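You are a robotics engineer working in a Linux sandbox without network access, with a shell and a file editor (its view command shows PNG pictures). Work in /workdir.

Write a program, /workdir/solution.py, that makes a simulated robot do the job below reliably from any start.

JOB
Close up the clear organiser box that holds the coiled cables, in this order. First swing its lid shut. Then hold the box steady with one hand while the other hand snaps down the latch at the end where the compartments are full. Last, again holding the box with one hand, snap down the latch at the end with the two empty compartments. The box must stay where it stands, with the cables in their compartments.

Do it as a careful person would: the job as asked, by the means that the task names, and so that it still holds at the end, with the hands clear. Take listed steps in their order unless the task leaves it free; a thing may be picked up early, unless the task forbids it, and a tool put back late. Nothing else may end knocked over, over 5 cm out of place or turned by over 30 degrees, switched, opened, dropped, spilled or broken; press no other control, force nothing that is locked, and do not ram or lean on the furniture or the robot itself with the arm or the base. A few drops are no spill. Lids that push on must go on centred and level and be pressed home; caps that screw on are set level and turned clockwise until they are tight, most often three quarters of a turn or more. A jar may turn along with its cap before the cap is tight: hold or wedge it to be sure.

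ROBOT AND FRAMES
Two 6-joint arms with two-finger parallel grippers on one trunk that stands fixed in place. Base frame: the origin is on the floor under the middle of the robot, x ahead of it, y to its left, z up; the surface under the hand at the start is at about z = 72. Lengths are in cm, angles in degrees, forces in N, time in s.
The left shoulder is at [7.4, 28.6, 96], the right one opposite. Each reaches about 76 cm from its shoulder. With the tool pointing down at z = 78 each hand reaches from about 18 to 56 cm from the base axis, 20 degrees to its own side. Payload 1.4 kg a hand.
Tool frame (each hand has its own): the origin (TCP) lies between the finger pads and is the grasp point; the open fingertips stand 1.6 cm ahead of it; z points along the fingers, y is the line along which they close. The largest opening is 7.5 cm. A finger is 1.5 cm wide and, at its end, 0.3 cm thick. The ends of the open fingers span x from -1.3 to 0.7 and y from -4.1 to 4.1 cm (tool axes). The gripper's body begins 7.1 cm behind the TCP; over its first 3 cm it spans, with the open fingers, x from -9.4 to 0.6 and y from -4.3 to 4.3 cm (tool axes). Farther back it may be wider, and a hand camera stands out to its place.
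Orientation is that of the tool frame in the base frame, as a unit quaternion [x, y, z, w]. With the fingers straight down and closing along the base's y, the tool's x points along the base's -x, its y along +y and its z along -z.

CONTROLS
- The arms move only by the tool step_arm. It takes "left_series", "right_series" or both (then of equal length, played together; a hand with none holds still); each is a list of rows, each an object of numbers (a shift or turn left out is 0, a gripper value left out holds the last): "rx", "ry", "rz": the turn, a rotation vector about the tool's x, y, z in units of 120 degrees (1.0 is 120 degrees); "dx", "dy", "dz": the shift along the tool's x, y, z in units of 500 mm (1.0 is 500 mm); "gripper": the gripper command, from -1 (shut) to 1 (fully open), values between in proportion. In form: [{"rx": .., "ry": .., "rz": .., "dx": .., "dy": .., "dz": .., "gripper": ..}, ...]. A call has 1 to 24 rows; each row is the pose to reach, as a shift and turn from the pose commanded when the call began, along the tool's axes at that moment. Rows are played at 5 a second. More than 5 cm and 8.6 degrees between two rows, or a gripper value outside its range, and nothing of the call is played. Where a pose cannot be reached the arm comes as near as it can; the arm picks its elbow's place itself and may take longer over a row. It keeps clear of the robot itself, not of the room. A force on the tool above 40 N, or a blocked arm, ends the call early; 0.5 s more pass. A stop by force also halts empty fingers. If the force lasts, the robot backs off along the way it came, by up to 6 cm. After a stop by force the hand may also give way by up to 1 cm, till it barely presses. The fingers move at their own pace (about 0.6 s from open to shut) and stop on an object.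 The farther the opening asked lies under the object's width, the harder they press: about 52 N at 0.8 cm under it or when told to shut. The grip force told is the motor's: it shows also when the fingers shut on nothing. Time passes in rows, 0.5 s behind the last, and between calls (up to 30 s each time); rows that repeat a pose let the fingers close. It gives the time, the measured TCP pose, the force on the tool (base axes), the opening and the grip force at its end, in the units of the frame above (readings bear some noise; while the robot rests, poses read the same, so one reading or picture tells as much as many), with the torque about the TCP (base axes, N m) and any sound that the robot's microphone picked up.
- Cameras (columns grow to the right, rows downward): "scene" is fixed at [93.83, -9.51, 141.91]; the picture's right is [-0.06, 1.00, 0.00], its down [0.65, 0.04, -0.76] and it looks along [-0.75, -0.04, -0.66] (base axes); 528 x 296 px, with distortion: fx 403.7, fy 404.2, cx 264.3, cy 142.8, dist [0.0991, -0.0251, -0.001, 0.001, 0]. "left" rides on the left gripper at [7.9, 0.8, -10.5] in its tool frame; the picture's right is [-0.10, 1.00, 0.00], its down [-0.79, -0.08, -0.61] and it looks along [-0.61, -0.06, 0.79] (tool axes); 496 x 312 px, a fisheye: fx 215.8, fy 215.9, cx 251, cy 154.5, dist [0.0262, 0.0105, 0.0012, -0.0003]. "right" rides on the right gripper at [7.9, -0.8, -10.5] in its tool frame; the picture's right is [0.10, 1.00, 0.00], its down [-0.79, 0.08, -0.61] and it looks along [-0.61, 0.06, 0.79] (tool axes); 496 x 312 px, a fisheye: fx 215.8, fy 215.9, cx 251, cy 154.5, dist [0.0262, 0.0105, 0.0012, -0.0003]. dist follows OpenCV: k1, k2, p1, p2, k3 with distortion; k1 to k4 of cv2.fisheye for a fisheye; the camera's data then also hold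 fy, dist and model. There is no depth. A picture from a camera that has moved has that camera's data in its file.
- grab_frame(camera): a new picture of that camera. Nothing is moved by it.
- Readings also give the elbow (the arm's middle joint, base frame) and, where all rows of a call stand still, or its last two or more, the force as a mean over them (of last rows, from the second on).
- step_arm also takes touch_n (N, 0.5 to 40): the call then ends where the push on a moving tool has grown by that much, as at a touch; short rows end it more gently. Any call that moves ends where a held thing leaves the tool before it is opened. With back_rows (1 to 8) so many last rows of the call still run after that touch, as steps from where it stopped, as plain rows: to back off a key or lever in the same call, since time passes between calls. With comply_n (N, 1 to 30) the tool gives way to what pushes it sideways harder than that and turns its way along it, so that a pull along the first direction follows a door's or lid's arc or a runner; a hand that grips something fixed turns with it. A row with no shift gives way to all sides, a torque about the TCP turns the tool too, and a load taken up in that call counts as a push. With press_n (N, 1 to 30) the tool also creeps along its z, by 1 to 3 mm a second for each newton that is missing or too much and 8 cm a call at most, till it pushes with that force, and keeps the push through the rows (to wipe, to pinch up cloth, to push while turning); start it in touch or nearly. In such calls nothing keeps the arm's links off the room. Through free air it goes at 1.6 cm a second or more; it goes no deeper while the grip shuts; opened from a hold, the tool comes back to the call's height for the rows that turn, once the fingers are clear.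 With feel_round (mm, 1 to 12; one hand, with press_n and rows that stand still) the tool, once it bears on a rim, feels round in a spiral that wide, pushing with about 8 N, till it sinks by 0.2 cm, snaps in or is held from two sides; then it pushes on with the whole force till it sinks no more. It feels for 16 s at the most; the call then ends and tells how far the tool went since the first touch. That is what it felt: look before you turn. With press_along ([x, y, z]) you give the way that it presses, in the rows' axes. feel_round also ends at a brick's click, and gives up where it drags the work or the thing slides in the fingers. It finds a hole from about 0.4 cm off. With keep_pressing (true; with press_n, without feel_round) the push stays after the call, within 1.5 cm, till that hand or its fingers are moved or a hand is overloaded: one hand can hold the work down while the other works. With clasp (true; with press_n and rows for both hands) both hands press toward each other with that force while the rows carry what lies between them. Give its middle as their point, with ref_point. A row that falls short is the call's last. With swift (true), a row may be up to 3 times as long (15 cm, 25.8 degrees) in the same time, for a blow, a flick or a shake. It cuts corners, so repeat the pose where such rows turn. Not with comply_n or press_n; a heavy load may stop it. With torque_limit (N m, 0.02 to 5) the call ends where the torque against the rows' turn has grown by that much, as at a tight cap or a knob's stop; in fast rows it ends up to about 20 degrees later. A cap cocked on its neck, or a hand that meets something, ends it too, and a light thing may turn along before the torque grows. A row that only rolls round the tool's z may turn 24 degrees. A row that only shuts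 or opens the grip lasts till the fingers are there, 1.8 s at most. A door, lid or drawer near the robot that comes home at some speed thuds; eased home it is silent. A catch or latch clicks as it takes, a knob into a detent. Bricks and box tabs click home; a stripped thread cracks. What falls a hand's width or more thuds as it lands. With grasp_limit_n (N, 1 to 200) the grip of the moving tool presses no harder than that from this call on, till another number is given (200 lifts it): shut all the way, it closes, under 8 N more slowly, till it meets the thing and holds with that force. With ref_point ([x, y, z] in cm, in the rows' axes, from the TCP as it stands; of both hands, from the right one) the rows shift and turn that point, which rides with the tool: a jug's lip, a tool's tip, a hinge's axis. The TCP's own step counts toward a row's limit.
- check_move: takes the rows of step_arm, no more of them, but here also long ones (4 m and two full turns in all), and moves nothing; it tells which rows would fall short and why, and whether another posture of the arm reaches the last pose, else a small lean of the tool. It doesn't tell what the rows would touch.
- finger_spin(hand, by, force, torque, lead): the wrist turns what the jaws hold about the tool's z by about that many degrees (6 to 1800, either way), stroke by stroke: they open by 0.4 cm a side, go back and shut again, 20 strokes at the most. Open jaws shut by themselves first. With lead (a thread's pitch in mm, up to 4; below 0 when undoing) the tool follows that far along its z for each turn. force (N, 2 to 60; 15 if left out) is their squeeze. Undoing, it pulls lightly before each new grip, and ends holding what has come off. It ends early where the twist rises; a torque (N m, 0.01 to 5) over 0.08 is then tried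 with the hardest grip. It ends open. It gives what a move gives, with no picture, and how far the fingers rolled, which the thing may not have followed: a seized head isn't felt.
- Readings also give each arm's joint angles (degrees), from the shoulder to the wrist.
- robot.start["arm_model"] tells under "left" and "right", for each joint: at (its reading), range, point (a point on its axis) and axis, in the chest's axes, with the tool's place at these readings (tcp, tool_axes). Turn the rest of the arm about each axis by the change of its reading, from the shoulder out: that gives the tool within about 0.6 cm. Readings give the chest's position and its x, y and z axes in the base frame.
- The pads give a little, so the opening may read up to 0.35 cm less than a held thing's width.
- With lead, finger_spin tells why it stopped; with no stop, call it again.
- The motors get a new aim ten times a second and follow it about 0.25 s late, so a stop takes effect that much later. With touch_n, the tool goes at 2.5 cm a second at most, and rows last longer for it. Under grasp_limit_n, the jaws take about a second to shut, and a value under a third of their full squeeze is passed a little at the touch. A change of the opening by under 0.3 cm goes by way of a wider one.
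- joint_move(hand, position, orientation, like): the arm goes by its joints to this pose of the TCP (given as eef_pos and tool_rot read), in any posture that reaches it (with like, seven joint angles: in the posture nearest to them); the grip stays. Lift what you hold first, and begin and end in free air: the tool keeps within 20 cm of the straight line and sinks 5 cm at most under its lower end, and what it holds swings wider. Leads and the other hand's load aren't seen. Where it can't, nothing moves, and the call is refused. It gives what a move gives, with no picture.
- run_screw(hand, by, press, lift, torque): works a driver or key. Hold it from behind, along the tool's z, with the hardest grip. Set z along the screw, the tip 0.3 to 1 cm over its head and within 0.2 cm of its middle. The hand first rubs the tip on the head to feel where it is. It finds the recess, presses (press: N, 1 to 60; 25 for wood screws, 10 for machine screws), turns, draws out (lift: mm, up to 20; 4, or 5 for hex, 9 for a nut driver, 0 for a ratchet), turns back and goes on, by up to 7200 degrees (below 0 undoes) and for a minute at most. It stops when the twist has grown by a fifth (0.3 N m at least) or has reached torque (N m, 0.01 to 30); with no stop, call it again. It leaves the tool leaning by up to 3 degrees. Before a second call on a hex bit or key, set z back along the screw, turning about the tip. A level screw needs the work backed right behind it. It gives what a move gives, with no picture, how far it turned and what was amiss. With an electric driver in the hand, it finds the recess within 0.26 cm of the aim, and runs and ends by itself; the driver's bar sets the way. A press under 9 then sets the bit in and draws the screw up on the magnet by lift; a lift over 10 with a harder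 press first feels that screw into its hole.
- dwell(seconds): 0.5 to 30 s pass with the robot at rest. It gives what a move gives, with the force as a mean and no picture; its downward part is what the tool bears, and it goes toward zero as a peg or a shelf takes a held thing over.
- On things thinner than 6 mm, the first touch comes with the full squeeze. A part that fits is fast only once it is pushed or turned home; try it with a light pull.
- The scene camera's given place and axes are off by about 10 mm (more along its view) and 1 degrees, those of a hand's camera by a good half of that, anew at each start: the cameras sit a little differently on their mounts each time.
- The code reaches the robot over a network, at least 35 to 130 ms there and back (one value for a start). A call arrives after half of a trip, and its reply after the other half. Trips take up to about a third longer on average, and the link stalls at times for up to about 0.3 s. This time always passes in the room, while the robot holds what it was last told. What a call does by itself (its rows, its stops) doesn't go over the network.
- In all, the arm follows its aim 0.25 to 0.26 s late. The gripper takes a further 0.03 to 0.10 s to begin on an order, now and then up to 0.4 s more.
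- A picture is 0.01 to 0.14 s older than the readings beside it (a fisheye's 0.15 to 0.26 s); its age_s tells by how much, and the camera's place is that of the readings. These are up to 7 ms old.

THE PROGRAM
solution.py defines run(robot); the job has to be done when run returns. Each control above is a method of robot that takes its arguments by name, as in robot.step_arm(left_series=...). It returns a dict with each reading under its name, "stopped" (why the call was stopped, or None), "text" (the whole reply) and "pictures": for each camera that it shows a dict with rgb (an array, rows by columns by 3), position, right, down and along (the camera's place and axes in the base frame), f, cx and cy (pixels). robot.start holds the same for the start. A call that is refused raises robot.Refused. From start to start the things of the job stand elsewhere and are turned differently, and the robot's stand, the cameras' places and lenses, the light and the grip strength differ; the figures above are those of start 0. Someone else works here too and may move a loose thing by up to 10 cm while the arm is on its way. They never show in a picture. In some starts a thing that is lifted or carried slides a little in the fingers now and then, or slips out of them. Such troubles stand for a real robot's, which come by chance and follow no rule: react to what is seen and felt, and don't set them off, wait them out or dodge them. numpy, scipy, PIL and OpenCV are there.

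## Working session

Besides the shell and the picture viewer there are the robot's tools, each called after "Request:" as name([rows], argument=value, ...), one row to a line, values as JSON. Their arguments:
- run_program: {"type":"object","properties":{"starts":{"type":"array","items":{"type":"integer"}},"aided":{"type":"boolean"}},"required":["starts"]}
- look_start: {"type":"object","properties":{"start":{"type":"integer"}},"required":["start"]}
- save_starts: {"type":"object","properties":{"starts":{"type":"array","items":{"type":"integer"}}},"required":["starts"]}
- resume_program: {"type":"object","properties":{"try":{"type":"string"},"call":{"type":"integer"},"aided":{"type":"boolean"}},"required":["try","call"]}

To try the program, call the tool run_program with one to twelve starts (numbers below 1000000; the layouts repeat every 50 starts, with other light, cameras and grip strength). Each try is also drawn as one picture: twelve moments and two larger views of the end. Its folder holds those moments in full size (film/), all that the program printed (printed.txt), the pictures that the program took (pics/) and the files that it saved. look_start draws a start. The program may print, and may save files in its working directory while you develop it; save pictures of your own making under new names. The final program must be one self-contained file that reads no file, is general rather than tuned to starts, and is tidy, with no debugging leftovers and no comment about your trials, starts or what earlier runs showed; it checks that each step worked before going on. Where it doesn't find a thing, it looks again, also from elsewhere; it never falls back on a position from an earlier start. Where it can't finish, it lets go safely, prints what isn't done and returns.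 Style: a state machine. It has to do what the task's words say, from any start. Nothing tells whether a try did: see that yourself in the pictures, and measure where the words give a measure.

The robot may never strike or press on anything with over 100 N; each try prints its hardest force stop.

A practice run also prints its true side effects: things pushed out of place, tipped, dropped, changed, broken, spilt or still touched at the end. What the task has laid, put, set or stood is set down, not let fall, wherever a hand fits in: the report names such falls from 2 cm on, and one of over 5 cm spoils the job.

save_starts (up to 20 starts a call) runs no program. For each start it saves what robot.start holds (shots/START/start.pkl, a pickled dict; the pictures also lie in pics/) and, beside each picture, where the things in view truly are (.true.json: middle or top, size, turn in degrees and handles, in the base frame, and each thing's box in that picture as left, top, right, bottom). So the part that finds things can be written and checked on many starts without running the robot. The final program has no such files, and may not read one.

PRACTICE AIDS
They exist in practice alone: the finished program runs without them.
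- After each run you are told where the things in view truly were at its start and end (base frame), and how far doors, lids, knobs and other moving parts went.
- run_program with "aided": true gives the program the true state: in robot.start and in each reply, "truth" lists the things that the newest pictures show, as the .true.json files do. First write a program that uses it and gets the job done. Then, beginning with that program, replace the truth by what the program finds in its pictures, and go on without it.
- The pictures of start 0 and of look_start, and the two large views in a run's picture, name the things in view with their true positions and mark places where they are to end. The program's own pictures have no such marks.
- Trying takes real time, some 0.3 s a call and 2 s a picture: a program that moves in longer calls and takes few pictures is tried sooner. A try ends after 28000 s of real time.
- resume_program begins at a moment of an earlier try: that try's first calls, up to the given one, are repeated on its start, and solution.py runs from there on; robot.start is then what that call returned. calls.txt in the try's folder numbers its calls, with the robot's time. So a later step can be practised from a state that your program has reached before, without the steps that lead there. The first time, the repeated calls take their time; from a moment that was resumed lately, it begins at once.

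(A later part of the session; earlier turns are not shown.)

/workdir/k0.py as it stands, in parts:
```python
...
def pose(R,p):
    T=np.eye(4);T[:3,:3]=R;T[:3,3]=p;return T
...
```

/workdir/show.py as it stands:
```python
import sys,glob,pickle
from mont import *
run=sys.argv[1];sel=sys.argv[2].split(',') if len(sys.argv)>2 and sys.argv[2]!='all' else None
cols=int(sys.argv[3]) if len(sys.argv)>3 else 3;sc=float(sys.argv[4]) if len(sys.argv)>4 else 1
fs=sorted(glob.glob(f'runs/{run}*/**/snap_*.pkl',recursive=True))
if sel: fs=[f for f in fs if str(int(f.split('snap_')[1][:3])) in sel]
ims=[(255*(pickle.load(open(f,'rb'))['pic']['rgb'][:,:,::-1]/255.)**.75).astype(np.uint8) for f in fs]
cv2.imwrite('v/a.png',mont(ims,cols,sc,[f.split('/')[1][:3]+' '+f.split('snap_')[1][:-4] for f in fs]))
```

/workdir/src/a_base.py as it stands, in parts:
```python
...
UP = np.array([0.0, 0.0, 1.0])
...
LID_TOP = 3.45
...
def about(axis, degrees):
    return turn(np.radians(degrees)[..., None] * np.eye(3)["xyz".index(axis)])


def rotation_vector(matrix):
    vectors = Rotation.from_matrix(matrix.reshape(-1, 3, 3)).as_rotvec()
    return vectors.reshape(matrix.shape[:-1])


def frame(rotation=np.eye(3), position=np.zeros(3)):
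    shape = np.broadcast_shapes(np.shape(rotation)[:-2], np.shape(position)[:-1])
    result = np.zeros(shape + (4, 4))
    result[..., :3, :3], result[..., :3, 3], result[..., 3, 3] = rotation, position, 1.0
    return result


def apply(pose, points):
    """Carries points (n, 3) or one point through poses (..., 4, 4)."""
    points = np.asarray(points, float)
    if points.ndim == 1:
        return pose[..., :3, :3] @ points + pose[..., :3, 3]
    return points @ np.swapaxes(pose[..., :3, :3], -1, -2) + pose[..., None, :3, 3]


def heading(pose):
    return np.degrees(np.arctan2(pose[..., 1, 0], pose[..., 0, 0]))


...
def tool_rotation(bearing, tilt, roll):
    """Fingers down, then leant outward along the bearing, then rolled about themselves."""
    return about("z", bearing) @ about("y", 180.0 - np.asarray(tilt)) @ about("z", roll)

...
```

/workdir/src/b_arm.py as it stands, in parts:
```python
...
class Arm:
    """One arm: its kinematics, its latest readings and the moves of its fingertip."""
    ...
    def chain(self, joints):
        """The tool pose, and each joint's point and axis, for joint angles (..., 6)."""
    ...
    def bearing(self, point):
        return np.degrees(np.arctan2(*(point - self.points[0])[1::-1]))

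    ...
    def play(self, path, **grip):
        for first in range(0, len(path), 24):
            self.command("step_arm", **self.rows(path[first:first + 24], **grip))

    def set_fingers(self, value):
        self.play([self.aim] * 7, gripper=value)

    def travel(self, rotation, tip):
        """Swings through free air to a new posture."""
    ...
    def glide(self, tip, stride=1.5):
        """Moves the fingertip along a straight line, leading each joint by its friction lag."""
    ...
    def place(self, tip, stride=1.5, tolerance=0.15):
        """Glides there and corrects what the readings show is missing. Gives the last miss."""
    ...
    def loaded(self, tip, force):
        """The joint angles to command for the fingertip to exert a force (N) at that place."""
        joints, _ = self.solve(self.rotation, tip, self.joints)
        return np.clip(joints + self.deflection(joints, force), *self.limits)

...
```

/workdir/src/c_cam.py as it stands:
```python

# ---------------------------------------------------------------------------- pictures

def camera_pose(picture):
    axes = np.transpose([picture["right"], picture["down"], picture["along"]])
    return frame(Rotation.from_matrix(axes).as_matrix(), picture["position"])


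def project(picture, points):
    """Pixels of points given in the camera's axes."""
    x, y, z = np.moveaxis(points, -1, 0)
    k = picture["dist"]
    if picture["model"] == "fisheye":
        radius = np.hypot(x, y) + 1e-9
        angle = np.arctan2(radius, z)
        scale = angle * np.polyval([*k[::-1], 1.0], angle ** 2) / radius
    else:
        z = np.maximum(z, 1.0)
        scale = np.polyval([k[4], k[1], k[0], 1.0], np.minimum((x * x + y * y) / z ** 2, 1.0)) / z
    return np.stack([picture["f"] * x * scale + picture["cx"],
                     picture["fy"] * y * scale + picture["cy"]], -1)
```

View /workdir/runs/012_start0/film.png

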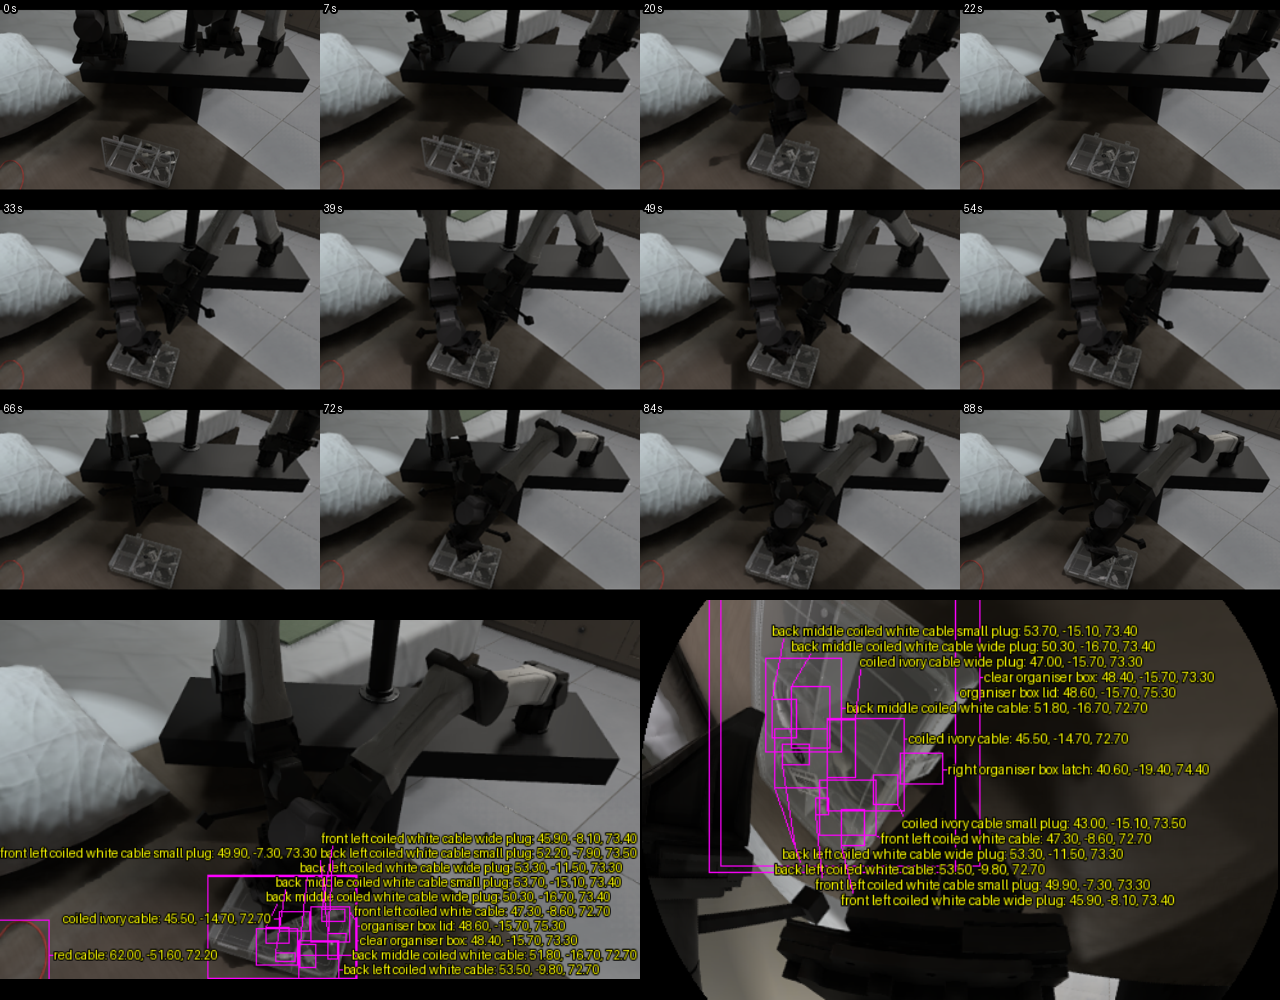

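```bash
cd /workdir; cat > src/x_dev.py <<'EOF'


import pickle
def sees(self,P):
    p=project(self.robot.start['pictures'][self.side],P);x,y=p[...,0],p[...,1]
    return (y>4)&(y<250)&(np.hypot(x-251,y-154)<235)&(y-122<np.abs(x-248)*1.5)
Arm.sees=sees
np.set_printoptions(precision=2,suppress=True,linewidth=200)
class Dev:
    def __init__(s,robot):
        s.robot=robot;s.start=robot.start;s.truth={};s.n=0;s.upd(robot.start)
        s.L,s.R=Arm(s,'left'),Arm(s,'right');s.L.partner,s.R.partner=s.R,s.L
    def upd(s,rep):
        for t in rep.get('truth') or []: s.truth[t['name']]=t
    def __getattr__(s,control):
        real=getattr(s.robot,control)
        def f(**k):
            rep=real(**k);s.upd(rep);s.rep=rep
            if control!='grab_frame':
                ex=[l for l in rep['text'].split('\n') if not l.startswith(('left_','right_','chest','t:','right joints','left joints','stop'))]
                if ex or rep['stopped']: print('   ',control,rep['t'],rep['stopped'],ex)
            return rep
        return f
    def tb(s):
        b=s.truth['clear organiser box'];return frame(about('z',b['yaw']+90.),[*b['centre'][:2],72])
    def st(s,tag,a=None):
        b=s.tb();print(tag,[s.truth.get(k,{}).get('now') for k in('organiser box lid','left organiser box latch','right organiser box latch')],b[:2,3],heading(b).round(),*([apply(np.linalg.inv(b),a.tip),'F',a.force@b[:3,:3]] if a else []))
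    def snap(s,cam,tag):
        rep=s.grab_frame(camera=cam);A=(s.L,s.R)
        pickle.dump(dict(pic=rep['pictures'][cam],truth=dict(s.truth),cam=cam,tag=tag,pose={a.side:a.pose for a in A},joints={a.side:a.joints for a in A},opening={a.side:a.opening for a in A}),open(f'snap_{s.n:03d}_{cam}_{tag}.pkl','wb'));s.n+=1
    def park(s,a):
        a.travel(tool_rotation(-35.*a.sign,20.,0.),np.array([33,24*a.sign,100.]))
EOF
cat > src/x_block.py <<'EOF'
def run(robot):
    D=Dev(robot);L,R=D.L,D.R
    for a in(L,R):
        D.park(a);a.set_fingers(-1)
    D.snap('scene','s');D.st('s')
    a=R
    for tilt,roll,db,rows in((25,0,0,2),(45,0,0,2),(35,0,35,2),(45,0,0,1),(45,0,0,6)):
        box=D.tb();hold=apply(box,[1.,-3.,LID_TOP])
        try:
            a.travel(tool_rotation(a.bearing(hold)+db,float(tilt),float(roll)),hold+6*UP);a.place(hold+1.5*UP);a.glide(hold-.3*UP,.6)
        except Setback as e: print(e);continue
        rest=a.tip;print('CASE',tilt,roll,db,rows)
        for f in np.arange(2,31,2):
            g=a.loaded(rest,-f*UP)
            try: a.play([g]*rows)
            except Setback as e:
                print('stop at',f,'pre',np.degrees(g-jprev));break
            jprev=a.joints
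            P=a.chain(a.aim)[0]
            print(f,np.degrees(a.aim-a.joints),'tcp',np.linalg.norm(P[:3,3]-a.pose[:3,3]).round(2),'rot',np.degrees(np.linalg.norm(rotation_vector(P[:3,:3].T@a.pose[:3,:3]))).round(1),a.force,a.tip-rest,D.tb()[:2,3],D.rep['t'])
        for g in np.linspace(a.aim,a.loaded(rest,0*UP),5)[1:]: a.play([g])
        a.glide(a.tip+6*UP)
EOF
cd src; cat a_base.py c_cam.py b_arm.py e_plan.py x_dev.py x_block.py > ../solution.py
```

```text
(no output)
```

Request:
run_program(starts=[1], aided=true)

```text
start 1: the program crashed; ended at 46 s after 43 calls; force stops 0; side effects: cable box lid is still touched; picture: runs/013_start1/film.png
truly, at the start (base frame, cm): organiser box lid middle [53.5, 14.5, 81.3], turned to 81.0 degrees (shut 0.0, open 200.0); clear organiser box middle [47.4, 16.2, 73.3], turned -105.0 degrees; left organiser box latch middle [53.5, 20.3, 88.5], turned to 88.0 degrees (shut 0.0, open 110.0); right organiser box latch middle [50.7, 9.5, 88.5], turned to 88.0 degrees (shut 0.0, open 110.0); coiled ivory cable small plug middle [41.9, 16.7, 73.6], turned 160.0 degrees; front left coiled white cable wide plug middle [44.7, 23.9, 73.4], turned 15.0 degrees; red cable middle [65.5, -41.0, 72.2]; coiled ivory cable middle [44.4, 17.1, 72.8]; right bench drawer middle [28.0, -20.7, 59.3], slid to 0.0 (shut 0.0, open 36.0); front left coiled white cable middle [46.4, 23.1, 72.7]; front left coiled white cable small plug middle [48.2, 24.8, 73.4], turned 18.0 degrees; coiled ivory cable wide plug middle [45.9, 16.3, 73.4], turned -165.0 degrees; back left coiled white cable small plug middle [50.9, 23.4, 73.5], turned 121.0 degrees; back middle coiled white cable wide plug middle [49.2, 15.2, 73.4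], turned 25.0 degrees; back left coiled white cable wide plug middle [52.2, 20.3, 74.1], turned 117.0 degrees; back middle coiled white cable small plug middle [52.2, 16.9, 73.7], turned 26.0 degrees
truly, at the end (base frame, cm): organiser box lid middle [49.0, 17.9, 75.3], turned to -0.0 degrees (shut 0.0, open 200.0); clear organiser box middle [48.8, 17.9, 73.3], turned -103.0 degrees; right organiser box latch middle [40.6, 14.0, 75.0], turned to 87.9 degrees (shut 0.0, open 110.0); back middle coiled white cable wide plug middle [50.7, 16.9, 73.4], turned 29.0 degrees; back middle coiled white cable middle [52.2, 16.7, 72.7]; coiled ivory cable wide plug middle [47.3, 18.0, 73.4], turned -161.0 degrees; coiled ivory cable middle [45.8, 18.6, 72.7]; back middle coiled white cable small plug middle [54.0, 18.7, 73.3], turned 19.0 degrees; coiled ivory cable small plug middle [43.4, 18.3, 73.6], turned 162.0 degrees; back left coiled white cable wide plug middle [53.7, 22.3, 73.3], turned 127.0 degrees; back left coiled white cable middle [53.6, 23.8, 72.7]; front left coiled white cable middle [47.5, 24.8, 72.7]; front left coiled white cable wide plug middle [46.0, 25.4, 73.3], turned 20.0 degrees; back left coiled white cable small plug middle [52.2, 25.5, 73.4], turned 116.0 degrees; front left coiled white cable small plug middle [50.1, 26.2, 73.4], turned -5.0 degrees; left bench drawer middle [70.2, 21.5, 59.3], slid to 0.0 (shut 0.0, open 36.0)
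truly, parts that move: organiser box lid turns from 0 (shut) to 200 (open) degrees: 81 at the start, -0 to 81 on the way, -0 at the end; left organiser box latch turns from 0 (shut) to 110 (open) degrees: 88 at the start, 87.9 to 88 on the way, 87.9 at the end; right organiser box latch turns from 0 (shut) to 110 (open) degrees: 88 at the start, 87.9 to 88 on the way, 87.9 at the end; right bench drawer slides from 0 (shut) to 360 (open) mm: 0 at the start, 0 to 0 on the way, 0 at the end; left bench drawer slides from 0 (shut) to 360 (open) mm: 0 at the start, 0 to 0 on the way, 0 at the end
17.2
12 [-0.07  4.84  1.86  5.46  0.16  0.11] tcp 8.53 rot 12.2 [-0.2  0.3 11. ] [ 0.07  0.25 -0.27] [48.3 17.1] 18.2
14 [-0.16  5.59  2.24  6.16  0.19  0.01] tcp 9.86 rot 14.0 [-3.6 -3.1 15.4] [-0.02  0.31 -0.38] [48.3 17.1] 19.2
    step_arm 20.6 stopped in row 2 (right hand): the arm was blocked (hand on something outside); the commanded pose is now the measured one []
stop at 16 pre [-0.16  6.43  2.77  6.59  0.19  0.01]
CASE 35 0 35 2
2 [ 0.03  0.96  0.29  0.4   0.75 -0.04] tcp 1.39 rot 1.8 [1.1 0.6 2.3] [-0.05  0.05  0.04] [48.7 17.6] 31.5
4 [ 0.    2.05  0.11  1.09  1.06 -0.04] tcp 2.63 rot 3.4 [-6.2 -5.   3.8] [-0.08  0.02 -0.06] [48.7 17.6] 32.5
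6 [-0.03  2.15  2.07  0.39  1.39  0.01] tcp 3.93 rot 4.8 [-2.9 -3.3  6.3] [-0.07  0.02 -0.13] [48.7 17.6] 33.5
8 [ 0.01  3.41  1.47  1.45  1.74 -0.22] tcp 5.17 rot 6.5 [-7.8 -7.6  8.3] [-0.04 -0.01 -0.22] [48.7 17.6] 34.4
10 [-0.03  3.79  2.89  1.13  2.05 -0.19] tcp 6.48 rot 8.0 [ 1.7  1.2 11.1] [-0.03 -0.01 -0.27] [48.7 17.6] 35.4
12 [ 0.01  4.16  4.24  0.75  2.49 -0.19] tcp 7.71 rot 9.4 [-4.3 -3.9 12.3] [-0.04 -0.06 -0.35] [48.7 17.6] 36.3
14 [-0.1   5.98  2.52  2.55  2.83 -0.43] tcp 8.96 rot 11.3 [-5.1 -4.8 14.8] [-0.13  0.   -0.43] [48.7 17.6] 37.3
16 [-0.03  6.72  3.08  2.84  3.28 -0.45] tcp 10.22 rot 12.9 [ 0.2 -0.1 17.1] [-0.08 -0.05 -0.5 ] [48.7 17.7] 38.2
18 [-0.11  7.69  3.17  3.37  3.67 -0.43] tcp 11.47 rot 14.6 [-6.1 -6.5 18.6] [-0.15 -0.01 -0.57] [48.7 17.7] 39.2
20 [-0.04  8.25  4.19  3.26  4.15 -0.35] tcp 12.73 rot 16.1 [-4.2 -4.2 20. ] [-0.12 -0.06 -0.62] [48.7 17.7] 40.1
22 [-0.1   9.73  3.11  4.57  4.53 -0.42] tcp 13.91 rot 17.9 [-0.8 -1.2 22.6] [-0.19 -0.06 -0.73] [48.7 17.7] 41.1
24 [-0.01  9.73  5.01  3.8   4.98 -0.5 ] tcp 14.98 rot 19.0 [-4.1 -2.1 24.6] [-0.2  -0.18 -0.94] [48.7 17.7] 42.1
    step_arm 43.2 stopped in row 2 (right hand): the arm was blocked (hand on something outside); the commanded pose is now the measured one []
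stop at 26 pre [-0.01 10.57  5.52  4.04  5.4  -0.5 ]
Traceback (most recent call last):
  File "solution.py", line 410, in run
    a.glide(a.tip+6*UP)
    ~~~~~~~^^^^^^^^^^^^
  File "solution.py", line 241, in glide
    raise Setback(f"the {self.side} arm cannot reach along its line")
<run_path>.Setback: the right arm cannot reach along its line
```

```bash
cd /workdir; head -32 runs/013_start1/printed.txt | cut -c1-200; cat runs/013_start1/calls.txt | tail -32 | tr '\n' ';'
```

```text
    step_arm 3.4 None ['heard: thud']
s [-0.0, 88.0, 88.0] [47.4 16.2] -15.0
the right arm cannot reach its next posture
CASE 45 0 0 2
2 [-0.06  1.57 -0.55  0.23  0.13  0.03] tcp 1.32 rot 1.3 [-4.6 -5.1  2.6] [-0.4  -0.26  0.01] [47.7 16.5] 13.4
4 [-0.07  2.18  0.19  0.73  0.14  0.07] tcp 2.68 rot 3.1 [-4.7 -4.7  5.6] [-0.36 -0.21 -0.08] [47.7 16.6] 14.4
6 [-0.03  2.92  0.67  1.41  0.08  0.01] tcp 4.07 rot 5.0 [-3.1 -2.6  7.4] [-0.29 -0.22 -0.14] [47.8 16.6] 15.3
8 [-0.02  3.65  0.8   3.04  0.2   0.06] tcp 5.53 rot 7.5 [-4.2 -4.9  8.3] [-0.2  -0.08 -0.19] [47.9 16.8] 16.3
10 [0.02 4.28 1.24 4.19 0.28 0.01] tcp 6.97 rot 9.7 [-3.1 -2.5 11. ] [-0.08  0.02 -0.26] [48.1 16.9] 17.2
12 [-0.07  4.84  1.86  5.46  0.16  0.11] tcp 8.53 rot 12.2 [-0.2  0.3 11. ] [ 0.07  0.25 -0.27] [48.3 17.1] 18.2
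14 [-0.16  5.59  2.24  6.16  0.19  0.01] tcp 9.86 rot 14.0 [-3.6 -3.1 15.4] [-0.02  0.31 -0.38] [48.3 17.1] 19.2
    step_arm 20.6 stopped in row 2 (right hand): the arm was blocked (hand on something outside); the commanded pose is now the measured one []
stop at 16 pre [-0.16  6.43  2.77  6.59  0.19  0.01]
CASE 35 0 35 2
2 [ 0.03  0.96  0.29  0.4   0.75 -0.04] tcp 1.39 rot 1.8 [1.1 0.6 2.3] [-0.05  0.05  0.04] [48.7 17.6] 31.5
4 [ 0.    2.05  0.11  1.09  1.06 -0.04] tcp 2.63 rot 3.4 [-6.2 -5.   3.8] [-0.08  0.02 -0.06] [48.7 17.6] 32.5
6 [-0.03  2.15  2.07  0.39  1.39  0.01] tcp 3.93 rot 4.8 [-2.9 -3.3  6.3] [-0.07  0.02 -0.13] [48.7 17.6] 33.5
8 [ 0.01  3.41  1.47  1.45  1.74 -0.22] tcp 5.17 rot 6.5 [-7.8 -7.6  8.3] [-0.04 -0.01 -0.22] [48.7 17.6] 34.4
10 [-0.03  3.79  2.89  1.13  2.05 -0.19] tcp 6.48 rot 8.0 [ 1.7  1.2 11.1] [-0.03 -0.01 -0.27] [48.7 17.6] 35.4
12 [ 0.01  4.16  4.24  0.75  2.49 -0.19] tcp 7.71 rot 9.4 [-4.3 -3.9 12.3] [-0.04 -0.06 -0.35] [48.7 17.6] 36.3
14 [-0.1   5.98  2.52  2.55  2.83 -0.43] tcp 8.96 rot 11.3 [-5.1 -4.8 14.8] [-0.13  0.   -0.43] [48.7 17.6] 37.3
16 [-0.03  6.72  3.08  2.84  3.28 -0.45] tcp 10.22 rot 12.9 [ 0.2 -0.1 17.1] [-0.08 -0.05 -0.5 ] [48.7 17.7] 38.2
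18 [-0.11  7.69  3.17  3.37  3.67 -0.43] tcp 11.47 rot 14.6 [-6.1 -6.5 18.6] [-0.15 -0.01 -0.57] [48.7 17.7] 39.2
20 [-0.04  8.25  4.19  3.26  4.15 -0.35] tcp 12.73 rot 16.1 [-4.2 -4.2 20. ] [-0.12 -0.06 -0.62] [48.7 17.7] 40.1
22 [-0.1   9.73  3.11  4.57  4.53 -0.42] tcp 13.91 rot 17.9 [-0.8 -1.2 22.6] [-0.19 -0.06 -0.73] [48.7 17.7] 41.1
24 [-0.01  9.73  5.01  3.8   4.98 -0.5 ] tcp 14.98 rot 19.0 [-4.1 -2.1 24.6] [-0.2  -0.18 -0.94] [48.7 17.7] 42.1
    step_arm 43.2 stopped in row 2 (right hand): the arm was blocked (hand on something outside); the commanded pose is now the measured one []
stop at 26 pre [-0.01 10.57  5.52  4.04  5.4  -0.5 ]
Traceback (most recent call last):
12 15.3 s step_arm;13 16.3 s step_arm;14 17.2 s step_arm;15 18.2 s step_arm;16 19.2 s step_arm;17 20.6 s step_arm;18 21.4 s step_arm;19 22.1 s step_arm;20 22.9 s step_arm;21 23.6 s step_arm;22 25.4 s step_arm;23 26.6 s joint_move;24 28.2 s step_arm;25 29.2 s step_arm;26 30.6 s step_arm;27 31.5 s step_arm;28 32.5 s step_arm;29 33.5 s step_arm;30 34.4 s step_arm;31 35.4 s step_arm;32 36.3 s step_arm;33 37.3 s step_arm;34 38.2 s step_arm;35 39.2 s step_arm;36 40.1 s step_arm;37 41.1 s step_arm;38 42.1 s step_arm;39 43.2 s step_arm;40 44.0 s step_arm;41 44.7 s step_arm;42 45.5 s step_arm;43 46.5 s step_arm;
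```

```bash
cd /workdir; cat > src/x_block.py <<'EOF'
def run(robot):
    D=Dev(robot);L,R=D.L,D.R
    for a in(L,R):
        D.park(a);a.set_fingers(-1)
    D.snap('scene','s');D.st('s')
    a=L
    for tilt,roll,db,rows in((45,0,0,1),(45,0,0,2),(45,0,0,6),(35,0,-35,1),(35,0,-35,2),(20,0,0,2),(20,0,0,1)):
        box=D.tb();hold=apply(box,[1.,0,LID_TOP])
        try:
            a.travel(tool_rotation(a.bearing(hold)+db,float(tilt),float(roll)),hold+4*UP);a.place(hold+1.5*UP);a.glide(hold-.3*UP,.6)
        except Setback as e: print(e);continue
        rest=a.tip;print('CASE',tilt,roll,db,rows,np.degrees(a.joints),np.degrees(a.limits).ravel());t=D.rep['t']
        for f in np.arange(2,33,2):
            g=a.loaded(rest,-f*UP)
            try: a.play([g]*rows)
            except Setback as e:
                print('stop at',f,'pre',np.degrees(g-jprev),np.degrees(g),round(D.rep['t']-t,1));break
            jprev=a.joints
            P=a.chain(a.aim)[0]
            if f>8:print(f,np.degrees(a.aim-a.joints),'tcp',np.linalg.norm(P[:3,3]-a.pose[:3,3]).round(2),'rot',np.degrees(np.linalg.norm(rotation_vector(P[:3,:3].T@a.pose[:3,:3]))).round(1),a.force,a.tip-rest,D.tb()[:2,3],round(D.rep['t']-t,1))
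            t=D.rep['t']
        try:
            for g in np.linspace(a.aim,a.loaded(rest,0*UP),8)[1:]: a.play([g])
            a.glide(a.tip+3*UP)
        except Setback as e: print(e)
EOF
cd src; cat a_base.py c_cam.py b_arm.py e_plan.py x_dev.py x_block.py > ../solution.py
```

```text
(no output)
```

Request:
run_program(starts=[1], aided=true)

```text
start 1: the program ran to its end; ended at 192 s after 194 calls; force stops 0; side effects: cable box was pushed out of place; coil plug a was pushed out of place; coil plug a was pushed out of place; coil plug a was pushed out of place; coil plug c was pushed out of place; coil plug c was pushed out of place; picture: runs/014_start1/film.png
truly, at the start (base frame, cm): organiser box lid middle [53.5, 14.5, 81.3], turned to 81.0 degrees (shut 0.0, open 200.0); clear organiser box middle [47.4, 16.2, 73.3], turned -105.0 degrees; left organiser box latch middle [53.5, 20.3, 88.5], turned to 88.0 degrees (shut 0.0, open 110.0); right organiser box latch middle [50.7, 9.5, 88.5], turned to 88.0 degrees (shut 0.0, open 110.0); coiled ivory cable small plug middle [41.9, 16.7, 73.6], turned 160.0 degrees; front left coiled white cable wide plug middle [44.7, 23.9, 73.4], turned 15.0 degrees; red cable middle [65.5, -41.0, 72.2]; coiled ivory cable middle [44.4, 17.1, 72.8]; right bench drawer middle [28.0, -20.7, 59.3], slid to 0.0 (shut 0.0, open 36.0); front left coiled white cable middle [46.4, 23.1, 72.7]; front left coiled white cable small plug middle [48.2, 24.8, 73.4], turned 18.0 degrees; coiled ivory cable wide plug middle [45.9, 16.3, 73.4], turned -165.0 degrees; back left coiled white cable small plug middle [50.9, 23.4, 73.5], turned 121.0 degrees; back middle coiled white cable wide plug middle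 [49.2, 15.2, 73.4], turned 25.0 degrees; back left coiled white cable wide plug middle [52.2, 20.3, 74.1], turned 117.0 degrees; back middle coiled white cable small plug middle [52.2, 16.9, 73.7], turned 26.0 degrees
truly, at the end (base frame, cm): organiser box lid middle [55.1, 13.3, 75.3], turned to -0.0 degrees (shut 0.0, open 200.0); clear organiser box middle [55.0, 13.4, 73.3], turned -102.0 degrees; coiled ivory cable wide plug middle [53.5, 13.6, 73.3], turned -160.0 degrees; back middle coiled white cable wide plug middle [56.9, 12.2, 73.4], turned 36.0 degrees; back middle coiled white cable middle [58.3, 12.5, 72.7]; coiled ivory cable middle [52.0, 14.2, 72.7]; back middle coiled white cable small plug middle [60.9, 13.9, 73.4], turned -4.0 degrees; coiled ivory cable small plug middle [49.5, 13.7, 73.5], turned 163.0 degrees; back left coiled white cable wide plug middle [60.2, 17.9, 73.4], turned 152.0 degrees; front left coiled white cable middle [53.4, 20.3, 72.7]; front left coiled white cable wide plug middle [52.0, 20.4, 73.4], turned 27.0 degrees; back left coiled white cable middle [59.6, 19.5, 72.7]; back left coiled white cable small plug middle [58.2, 21.0, 73.6], turned 119.0 degrees; front left coiled white cable small plug middle [56.0, 21.5, 73.4], turned -6.0 degrees; left bench drawer middle [70.2, 21.5, 59.3], slid to 0.0 (shut 0.0, open 36.0); right bench drawer middle [28.0, -20.7, 59.3], slid to 0.0 (shut 0.0, open 36.0)
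truly, parts that move: organiser box lid turns from 0 (shut) to 200 (open) degrees: 81 at the start, -0 to 81 on the way, -0 at the end; left organiser box latch turns from 0 (shut) to 110 (open) degrees: 88 at the start, 87.7 to 88 on the way, 87.7 at the end; right organiser box latch turns from 0 (shut) to 110 (open) degrees: 88 at the start, 87.7 to 88 on the way, 87.7 at the end; right bench drawer slides from 0 (shut) to 360 (open) mm: 0 at the start, 0 to 0 on the way, 0 at the end; left bench drawer slides from 0 (shut) to 360 (open) mm: 0 at the start, 0 to 0 on the way, 0 at the end
45  4.08  2.    0.14 -0.01] tcp 10.07 rot 13.5 [-0.2 -0.1 22.7] [-0.14  0.   -0.54] [54.7 13.4] 1.0
24 [0.03 8.41 3.48 2.9  0.15 0.01] tcp 10.72 rot 14.8 [ 1.5  0.1 23.5] [-0.31  0.08 -0.76] [54.7 13.4] 1.0
26 [0.18 8.96 4.16 2.81 0.2  0.04] tcp 11.64 rot 15.9 [-3.   1.3 25.7] [-0.25  0.19 -0.79] [54.7 13.4] 0.9
28 [0.13 9.64 4.37 3.06 0.22 0.1 ] tcp 12.43 rot 17.1 [ 0.1  0.1 26.7] [-0.34  0.17 -0.91] [54.7 13.4] 1.0
30 [ 0.09  9.97  4.79  3.2   0.13 -0.05] tcp 13.03 rot 18.0 [-1.2 -0.6 27.6] [-0.47  0.2  -1.25] [54.7 13.4] 0.9
    step_arm 166.9 stopped in row 2 (left hand): the arm was blocked (hand on something outside); the commanded pose is now the measured one []
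stop at 32 pre [ 0.09 10.69  5.19  3.33  0.13 -0.05] [18.66 68.3  73.78 37.99 90.   -0.02] 1.3
CASE 20 0 0 1 [18.64 57.2  66.45 36.41 89.99 -0.05] [-148.  -88.    2.  -88.    2. -118.  173.  118.  175.   88.  178.  118.]
10 [0.12 3.43 1.89 0.83 0.15 0.02] tcp 4.67 rot 6.1 [ 2.4 -1.1 10.3] [-0.04  0.08 -0.21] [54.8 13.4] 0.8
12 [0.1  4.17 2.12 1.11 0.15 0.01] tcp 5.57 rot 7.4 [-4.7  1.1 11.9] [-0.07  0.08 -0.27] [54.8 13.4] 0.7
14 [0.14 4.7  2.8  1.05 0.18 0.04] tcp 6.5 rot 8.5 [ 0.7 -0.1 13.3] [-0.06  0.1  -0.32] [54.8 13.4] 0.8
16 [ 0.08  5.44  2.99  1.37  0.16 -0.01] tcp 7.38 rot 9.8 [ 2.2  0.1 16.5] [-0.11  0.06 -0.39] [54.8 13.4] 0.7
18 [0.02 5.97 3.65 1.33 0.18 0.04] tcp 8.29 rot 10.9 [ 3.5 -0.8 18.3] [-0.12  0.01 -0.45] [54.8 13.4] 0.8
20 [-0.    6.48  4.32  1.28  0.07  0.03] tcp 9.19 rot 12.1 [ 3.7 -2.1 19.6] [-0.11  0.01 -0.52] [54.8 13.4] 0.8
22 [-0.1   7.55  3.86  2.15  0.01 -0.06] tcp 10.05 rot 13.6 [-2.   1.  21.4] [-0.2  -0.04 -0.58] [54.8 13.4] 0.7
24 [-0.07  7.9   4.67  1.77 -0.02 -0.04] tcp 10.79 rot 14.3 [ 0.8  0.  23. ] [-0.3   0.04 -0.76] [54.8 13.4] 0.9
26 [0.05 8.59 4.83 2.08 0.15 0.05] tcp 11.58 rot 15.5 [ 1.5  0.4 25.4] [-0.35  0.12 -0.89] [54.8 13.4] 0.7
28 [-0.07  9.33  5.06  2.36  0.11 -0.06] tcp 12.46 rot 16.8 [-2.5  1.1 27.1] [-0.41  0.03 -0.94] [54.8 13.4] 0.9
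30 [0.02 9.82 5.16 2.8  0.17 0.02] tcp 13.06 rot 17.8 [ 0.1 -0.3 28.2] [-0.52  0.13 -1.27] [54.8 13.4] 0.7
32 [-0.12 10.3   5.39  3.12  0.2   0.11] tcp 13.71 rot 18.8 [ 0.8 -0.5 29.4] [-0.66  0.05 -1.55] [54.8 13.4] 0.8
    step_arm 191.8 stopped in row 1 (left hand): the arm was blocked (hand on something outside); the commanded pose is now the measured one []
the left arm was stopped: stopped in row 1 (left hand): the arm was blocked (hand on something outside); the commanded pose is now the measured one
```

```bash
cd /workdir; cat runs/014_start1/printed.txt | cut -c1-190
```

```text
    step_arm 3.7 None ['heard: thud']
s [-0.0, 88.0, 88.0] [47.4 16.2] -15.0
CASE 45 0 0 1 [ 18.27  32.26 128.91 -30.52  89.94   0.07] [-148.  -88.    2.  -88.    2. -118.  173.  118.  175.   88.  178.  118.]
10 [ 0.05  2.85  1.28  3.85 -0.01 -0.2 ] tcp 4.84 rot 8.0 [-2.9  1.1 12.1] [-0.09  0.07 -0.25] [48.9 15.7] 0.8
12 [ 0.04  3.44  1.51  4.68 -0.04 -0.19] tcp 5.8 rot 9.6 [-1.8  1.  13.1] [-0.11  0.07 -0.29] [48.9 15.7] 0.7
14 [-0.06  4.    1.85  5.26 -0.06 -0.15] tcp 6.75 rot 11.1 [-2.5  0.4 15.9] [-0.16  0.01 -0.35] [48.9 15.7] 0.8
16 [-0.03  4.51  1.75  6.81 -0.14 -0.18] tcp 7.67 rot 13.1 [-6.   2.2 17.1] [-0.16  0.06 -0.42] [48.9 15.7] 0.7
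18 [ 0.08  5.09  2.04  7.5   0.05 -0.14] tcp 8.61 rot 14.6 [-4.5  2.2 19.2] [-0.18  0.1  -0.47] [48.9 15.7] 0.8
20 [0.13 5.66 2.24 8.43 0.1  0.01] tcp 9.57 rot 16.3 [-4.5 -0.3 20.8] [-0.18  0.14 -0.51] [48.9 15.6] 0.8
22 [-0.    6.16  2.42  9.24  0.   -0.08] tcp 10.41 rot 17.8 [-6.3  2.4 22.8] [-0.29  0.09 -0.64] [49.  15.6] 0.7
24 [ 0.16  6.68  2.52 10.37  0.05 -0.04] tcp 11.32 rot 19.6 [-8.7  1.9 25.7] [-0.27  0.21 -0.7 ] [49.  15.6] 0.9
26 [ 0.    6.98  2.83 11.14 -0.   -0.05] tcp 12.1 rot 21.0 [-6.2  2.9 25.8] [-0.38  0.13 -0.93] [49.  15.6] 0.8
28 [-0.03  7.24  3.25 11.7   0.   -0.1 ] tcp 12.85 rot 22.2 [-7.7  2.6 27.5] [-0.48  0.13 -1.18] [49.  15.6] 0.8
30 [ 0.13  7.78  3.49 12.43  0.22 -0.04] tcp 13.72 rot 23.7 [-7.2  0.9 28. ] [-0.52  0.21 -1.27] [49.1 15.6] 0.7
32 [ 0.07  8.24  3.47 13.49  0.18 -0.08] tcp 14.43 rot 25.2 [-8.   1.6 32. ] [-0.69  0.23 -1.46] [49.1 15.6] 0.8
CASE 45 0 0 2 [ 18.35  34.75 123.21 -26.67  89.93  -0.07] [-148.  -88.    2.  -88.    2. -118.  173.  118.  175.   88.  178.  118.]
10 [0.08 3.19 1.37 3.38 0.02 0.06] tcp 5.06 rot 7.9 [-3.2  1.7 11.9] [-0.16  0.12 -0.23] [50.6 15.1] 1.0
12 [0.04 3.72 1.76 4.01 0.14 0.09] tcp 6.05 rot 9.5 [-3.8  1.8 14.4] [-0.19  0.06 -0.31] [50.6 15.1] 0.9
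14 [0.11 4.32 1.91 5.06 0.26 0.13] tcp 7.07 rot 11.3 [-5.3  1.1 15.6] [-0.18  0.08 -0.35] [50.6 15.1] 1.0
16 [0.12 4.88 2.12 6.08 0.2  0.06] tcp 8.09 rot 13.1 [-4.3  1.5 16.4] [-0.16  0.1  -0.4 ] [50.6 15.1] 1.0
18 [0.04 5.45 2.29 7.09 0.26 0.08] tcp 9.07 rot 14.8 [-4.7  1.6 18.3] [-0.19  0.02 -0.46] [50.7 15.1] 0.9
20 [ 0.17  6.02  2.51  8.01  0.25 -0.02] tcp 10.05 rot 16.5 [-5.1  1.1 21.4] [-0.18  0.12 -0.53] [50.7 15.1] 1.0
22 [0.13 6.58 2.91 8.46 0.28 0.05] tcp 10.98 rot 18.0 [-4.4  1.4 22. ] [-0.24  0.1  -0.62] [50.7 15.1] 0.9
24 [-0.01  6.85  3.07 10.3   0.2  -0.01] tcp 12.06 rot 20.2 [-6.3  2.  24.6] [-0.11 -0.04 -0.71] [51. 15.] 1.0
26 [-0.02  7.42  3.25 11.23  0.18  0.  ] tcp 13.01 rot 21.9 [-6.1  2.4 26.1] [-0.14 -0.03 -0.78] [51. 15.] 0.9
28 [-0.04  7.55  3.44 12.18  0.24  0.06] tcp 13.63 rot 23.2 [-6.2  1.6 26. ] [-0.32 -0.   -1.2 ] [51. 15.] 1.0
30 [-0.01  8.05  3.36 13.29  0.21 -0.02] tcp 14.37 rot 24.7 [-5.9  1.5 27.8] [-0.49  0.08 -1.41] [51.1 15. ] 1.0
32 [-0.02  8.56  3.61 14.19  0.3  -0.06] tcp 15.3 rot 26.4 [-6.1  2.5 30.4] [-0.53  0.06 -1.51] [51.1 15. ] 0.9
CASE 45 0 0 6 [ 18.28  37.32 117.73 -23.61  90.12   0.18] [-148.  -88.    2.  -88.    2. -118.  173.  118.  175.   88.  178.  118.]
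10 [ 0.01  3.41  1.38  3.11 -0.05 -0.14] tcp 5.22 rot 7.9 [-4.   0.6 11.8] [-0.27  0.11 -0.28] [52.8 14.4] 1.8
12 [-0.11  3.92  1.71  4.11 -0.06 -0.23] tcp 6.32 rot 9.7 [-4.   1.3 13.6] [-0.24 -0.01 -0.34] [52.9 14.4] 1.7
14 [-0.16  4.54  1.88  5.1  -0.13 -0.26] tcp 7.36 rot 11.5 [-3.7  1.5 15.6] [-0.26 -0.03 -0.41] [52.9 14.4] 1.8
16 [-0.19  5.12  1.93  6.56 -0.05 -0.16] tcp 8.45 rot 13.6 [-2.7  2.1 15.5] [-0.22 -0.09 -0.45] [53.  14.4] 1.7
18 [ 0.04  5.76  2.31  7.13  0.07 -0.1 ] tcp 9.5 rot 15.2 [-4.3  1.1 20.1] [-0.19  0.07 -0.5 ] [53.  14.3] 1.8
20 [-0.05  6.3   2.47  8.26 -0.06 -0.24] tcp 10.51 rot 17.0 [-7.   2.1 20.8] [-0.2   0.03 -0.59] [53.1 14.3] 1.8
22 [-0.06  6.77  2.92  9.07  0.07 -0.16] tcp 11.58 rot 18.8 [-5.6  1.8 21.8] [-0.16 -0.03 -0.68] [53.2 14.3] 1.7
24 [-0.08  7.35  2.97 10.37 -0.03 -0.24] tcp 12.59 rot 20.7 [-4.7  1.7 23.4] [-0.17 -0.02 -0.75] [53.3 14.3] 1.8
26 [-0.07  7.49  3.4  12.37  0.08 -0.22] tcp 13.88 rot 23.3 [-6.5  1.9 24.8] [ 0.17 -0.15 -0.79] [53.7 14.1] 1.8
    step_arm 89.1 stopped in row 6 (left hand): the arm was blocked (hand on something outside); the commanded pose is now the measured one []
stop at 28 pre [-0.07  8.18  3.86 12.8   0.08 -0.22] [ 18.23  47.18 120.28 -10.43  89.93  -0.1 ] 2.3
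CASE 35 0 -35 1 [ 13.57  45.77  92.32  12.12  68.37 -34.27] [-148.  -88.    2.  -88.    2. -118.  173.  118.  175.   88.  178.  118.]
10 [ 0.01  3.69  1.45  1.1   1.89 -0.07] tcp 4.78 rot 6.5 [-4.1  1.3 11.2] [-0.42  0.2  -0.25] [53.9 14. ] 0.8
12 [-0.01  4.41  1.8   1.47  2.19 -0.18] tcp 5.79 rot 7.9 [ 1.2  0.  14. ] [-0.41  0.21 -0.27] [53.9 14. ] 0.8
14 [ 0.07  4.95  2.25  1.81  2.77 -0.13] tcp 6.74 rot 9.4 [ 0.5  0.4 15.7] [-0.41  0.24 -0.37] [53.9 14. ] 0.7
16 [ 0.01  5.58  2.66  2.05  3.17 -0.16] tcp 7.68 rot 10.7 [-1.9  0.1 17.5] [-0.46  0.21 -0.44] [53.9 14. ] 0.8
18 [ 0.07  6.14  3.27  2.12  3.59 -0.12] tcp 8.65 rot 12.0 [-3.6  0.1 19.3] [-0.44  0.27 -0.5 ] [53.9 14. ] 0.7
20 [-0.01  6.86  3.43  2.8   3.98 -0.33] tcp 9.62 rot 13.6 [-4.3  2.3 21.2] [-0.47  0.2  -0.57] [53.9 14. ] 0.9
22 [ 0.08  7.5   3.76  3.22  4.34 -0.33] tcp 10.55 rot 15.0 [-1.3  0.2 24.3] [-0.45  0.31 -0.65] [53.9 14. ] 0.8
24 [-0.02  8.05  4.35  3.34  4.9  -0.49] tcp 11.51 rot 16.3 [-2.7  1.2 24.8] [-0.5   0.18 -0.71] [53.9 14. ] 0.7
26 [ 0.02  8.69  4.67  3.52  5.33 -0.4 ] tcp 12.35 rot 17.6 [-4.1  1.6 27.1] [-0.61  0.26 -0.83] [53.9 14. ] 0.8
28 [-0.04  9.09  4.81  4.01  5.73 -0.6 ] tcp 12.95 rot 18.6 [-0.9  1.3 28.6] [-0.82  0.25 -1.2 ] [54. 14.] 0.7
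30 [-0.01  9.43  5.2   4.3   6.13 -0.49] tcp 13.62 rot 19.7 [-0.9  2.4 29.8] [-0.94  0.32 -1.52] [54. 14.] 0.8
    step_arm 112.2 stopped in row 1 (left hand): the arm was blocked (hand on something outside); the commanded pose is now the measured one []
stop at 32 pre [-0.01 10.13  5.63  4.55  6.57 -0.49] [ 13.61  57.88  96.87  19.06  75.47 -34.27] 1.3
CASE 35 0 -35 2 [ 13.75  47.64  88.62  14.26  68.42 -34.12] [-148.  -88.    2.  -88.    2. -118.  173.  118.  175.   88.  178.  118.]
10 [-0.    3.74  1.61  0.77  2.02 -0.18] tcp 4.89 rot 6.4 [-3.2  0.7 12.3] [-0.5   0.16 -0.24] [54.4 13.7] 1.0
12 [ 0.03  4.36  2.04  1.15  2.41 -0.41] tcp 5.89 rot 7.8 [-1.8  0.6 14.5] [-0.47  0.19 -0.31] [54.5 13.6] 0.9
14 [ 0.05  5.04  2.42  1.37  2.84 -0.37] tcp 6.85 rot 9.2 [-1.9  1.1 16. ] [-0.53  0.22 -0.37] [54.5 13.6] 1.0
16 [ 0.08  5.66  2.83  1.74  3.24 -0.49] tcp 7.84 rot 10.6 [-2.9  0.8 18.1] [-0.52  0.25 -0.45] [54.5 13.6] 1.0
18 [-0.01  6.3   3.22  2.13  3.68 -0.43] tcp 8.83 rot 12.1 [-4.9  1.3 20. ] [-0.54  0.17 -0.52] [54.5 13.6] 0.9
20 [ 0.06  7.05  3.38  2.72  4.12 -0.54] tcp 9.8 rot 13.6 [-5.9  1.3 21.7] [-0.54  0.23 -0.58] [54.5 13.6] 1.0
22 [-0.03  7.76  3.64  3.22  4.43 -0.56] tcp 10.78 rot 15.1 [-6.7  1.7 23.5] [-0.57  0.19 -0.65] [54.5 13.6] 0.9
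24 [ 0.02  8.11  4.7   2.77  4.94 -0.39] tcp 11.75 rot 16.2 [-5.3  0.8 25.6] [-0.56  0.22 -0.73] [54.5 13.6] 1.0
26 [-0.02  9.05  4.07  3.92  5.3  -0.69] tcp 12.43 rot 17.6 [-2.8  2.1 27.3] [-0.82  0.25 -0.96] [54.5 13.6] 1.0
28 [ 0.08  9.19  4.56  4.17  5.76 -0.7 ] tcp 13.0 rot 18.6 [-5.   2.1 28. ] [-0.96  0.38 -1.42] [54.5 13.6] 0.9
30 [ 0.01  9.73  5.05  4.45  6.15 -0.75] tcp 13.92 rot 20.0 [-1.9  1.2 30.7] [-0.99  0.33 -1.55] [54.6 13.6] 1.0
    step_arm 140.7 stopped in row 2 (left hand): the arm was blocked (hand on something outside); the commanded pose is now the measured one []
stop at 32 pre [ 0.01 10.44  5.49  4.7   6.59 -0.75] [ 13.79  59.79  93.72  20.55  75.49 -34.2 ] 1.1
CASE 20 0 0 2 [18.62 56.81 67.24 35.98 89.88 -0.05] [-148.  -88.    2.  -88.    2. -118.  173.  118.  175.   88.  178.  118.]
10 [0.11 3.49 1.83 0.92 0.14 0.1 ] tcp 4.7 rot 6.2 [ 3.8 -1.2 10.2] [-0.01  0.07 -0.17] [54.7 13.4] 1.0
12 [ 0.11  4.06  2.38  0.95  0.14 -0.01] tcp 5.6 rot 7.4 [-2.1  1.2 12.1] [-0.02  0.07 -0.24] [54.7 13.4] 0.9
14 [ 0.1   4.73  2.65  1.26  0.13 -0.03] tcp 6.47 rot 8.6 [ 2.5 -1.  13.2] [-0.04  0.06 -0.33] [54.7 13.4] 1.0
16 [0.07 5.3  3.33 1.16 0.16 0.05] tcp 7.42 rot 9.8 [ 0.1 -0.2 15.9] [-0.05  0.03 -0.35] [54.7 13.4] 0.9
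18 [0.03 6.03 3.53 1.47 0.15 0.02] tcp 8.3 rot 11.0 [ 1.3 -1.  18.4] [-0.09  0.01 -0.42] [54.7 13.4] 1.0
20 [0.01 6.8  3.68 1.81 0.14 0.  ] tcp 9.16 rot 12.3 [-3.3  0.3 19.7] [-0.14  0.01 -0.49] [54.7 13.4] 0.9
22 [ 0.    7.45  4.08  2.    0.14 -0.01] tcp 10.07 rot 13.5 [-0.2 -0.1 22.7] [-0.14  0.   -0.54] [54.7 13.4] 1.0
24 [0.03 8.41 3.48 2.9  0.15 0.01] tcp 10.72 rot 14.8 [ 1.5  0.1 23.5] [-0.31  0.08 -0.76] [54.7 13.4] 1.0
26 [0.18 8.96 4.16 2.81 0.2  0.04] tcp 11.64 rot 15.9 [-3.   1.3 25.7] [-0.25  0.19 -0.79] [54.7 13.4] 0.9
28 [0.13 9.64 4.37 3.06 0.22 0.1 ] tcp 12.43 rot 17.1 [ 0.1  0.1 26.7] [-0.34  0.17 -0.91] [54.7 13.4] 1.0
30 [ 0.09  9.97  4.79  3.2   0.13 -0.05] tcp 13.03 rot 18.0 [-1.2 -0.6 27.6] [-0.47  0.2  -1.25] [54.7 13.4] 0.9
    step_arm 166.9 stopped in row 2 (left hand): the arm was blocked (hand on something outside); the commanded pose is now the measured one []
stop at 32 pre [ 0.09 10.69  5.19  3.33  0.13 -0.05] [18.66 68.3  73.78 37.99 90.   -0.02] 1.3
CASE 20 0 0 1 [18.64 57.2  66.45 36.41 89.99 -0.05] [-148.  -88.    2.  -88.    2. -118.  173.  118.  175.   88.  178.  118.]
10 [0.12 3.43 1.89 0.83 0.15 0.02] tcp 4.67 rot 6.1 [ 2.4 -1.1 10.3] [-0.04  0.08 -0.21] [54.8 13.4] 0.8
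12 [0.1  4.17 2.12 1.11 0.15 0.01] tcp 5.57 rot 7.4 [-4.7  1.1 11.9] [-0.07  0.08 -0.27] [54.8 13.4] 0.7
14 [0.14 4.7  2.8  1.05 0.18 0.04] tcp 6.5 rot 8.5 [ 0.7 -0.1 13.3] [-0.06  0.1  -0.32] [54.8 13.4] 0.8
16 [ 0.08  5.44  2.99  1.37  0.16 -0.01] tcp 7.38 rot 9.8 [ 2.2  0.1 16.5] [-0.11  0.06 -0.39] [54.8 13.4] 0.7
18 [0.02 5.97 3.65 1.33 0.18 0.04] tcp 8.29 rot 10.9 [ 3.5 -0.8 18.3] [-0.12  0.01 -0.45] [54.8 13.4] 0.8
20 [-0.    6.48  4.32  1.28  0.07  0.03] tcp 9.19 rot 12.1 [ 3.7 -2.1 19.6] [-0.11  0.01 -0.52] [54.8 13.4] 0.8
22 [-0.1   7.55  3.86  2.15  0.01 -0.06] tcp 10.05 rot 13.6 [-2.   1.  21.4] [-0.2  -0.04 -0.58] [54.8 13.4] 0.7
24 [-0.07  7.9   4.67  1.77 -0.02 -0.04] tcp 10.79 rot 14.3 [ 0.8  0.  23. ] [-0.3   0.04 -0.76] [54.8 13.4] 0.9
26 [0.05 8.59 4.83 2.08 0.15 0.05] tcp 11.58 rot 15.5 [ 1.5  0.4 25.4] [-0.35  0.12 -0.89] [54.8 13.4] 0.7
28 [-0.07  9.33  5.06  2.36  0.11 -0.06] tcp 12.46 rot 16.8 [-2.5  1.1 27.1] [-0.41  0.03 -0.94] [54.8 13.4] 0.9
30 [0.02 9.82 5.16 2.8  0.17 0.02] tcp 13.06 rot 17.8 [ 0.1 -0.3 28.2] [-0.52  0.13 -1.27] [54.8 13.4] 0.7
32 [-0.12 10.3   5.39  3.12  0.2   0.11] tcp 13.71 rot 18.8 [ 0.8 -0.5 29.4] [-0.66  0.05 -1.55] [54.8 13.4] 0.8
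    step_arm 191.8 stopped in row 1 (left hand): the arm was blocked (hand on something outside); the commanded pose is now the measured one []
the left arm was stopped: stopped in row 1 (left hand): the arm was blocked (hand on something outside); the commanded pose is now the measured one
```

```bash
cd /workdir; cat mont.py; python show.py 012_start0 1,3,4,5,7,8,9,10,11,12,16,17 3 1
```

```text
import sys,cv2,numpy as np
def mont(ims,cols,scale=1,labels=None):
    ims=[cv2.resize(i,None,fx=scale,fy=scale,interpolation=cv2.INTER_CUBIC) for i in ims]
    h=max(i.shape[0] for i in ims);w=max(i.shape[1] for i in ims)
    rows=(len(ims)+cols-1)//cols
    o=np.zeros((rows*h,cols*w,3),np.uint8)
    for k,i in enumerate(ims):
        y,x=k//cols*h,k%cols*w
        o[y:y+i.shape[0],x:x+i.shape[1]]=i
        if labels: cv2.putText(o,str(labels[k]),(x+4,y+16),0,.55,(0,255,255),1)
    return o
```

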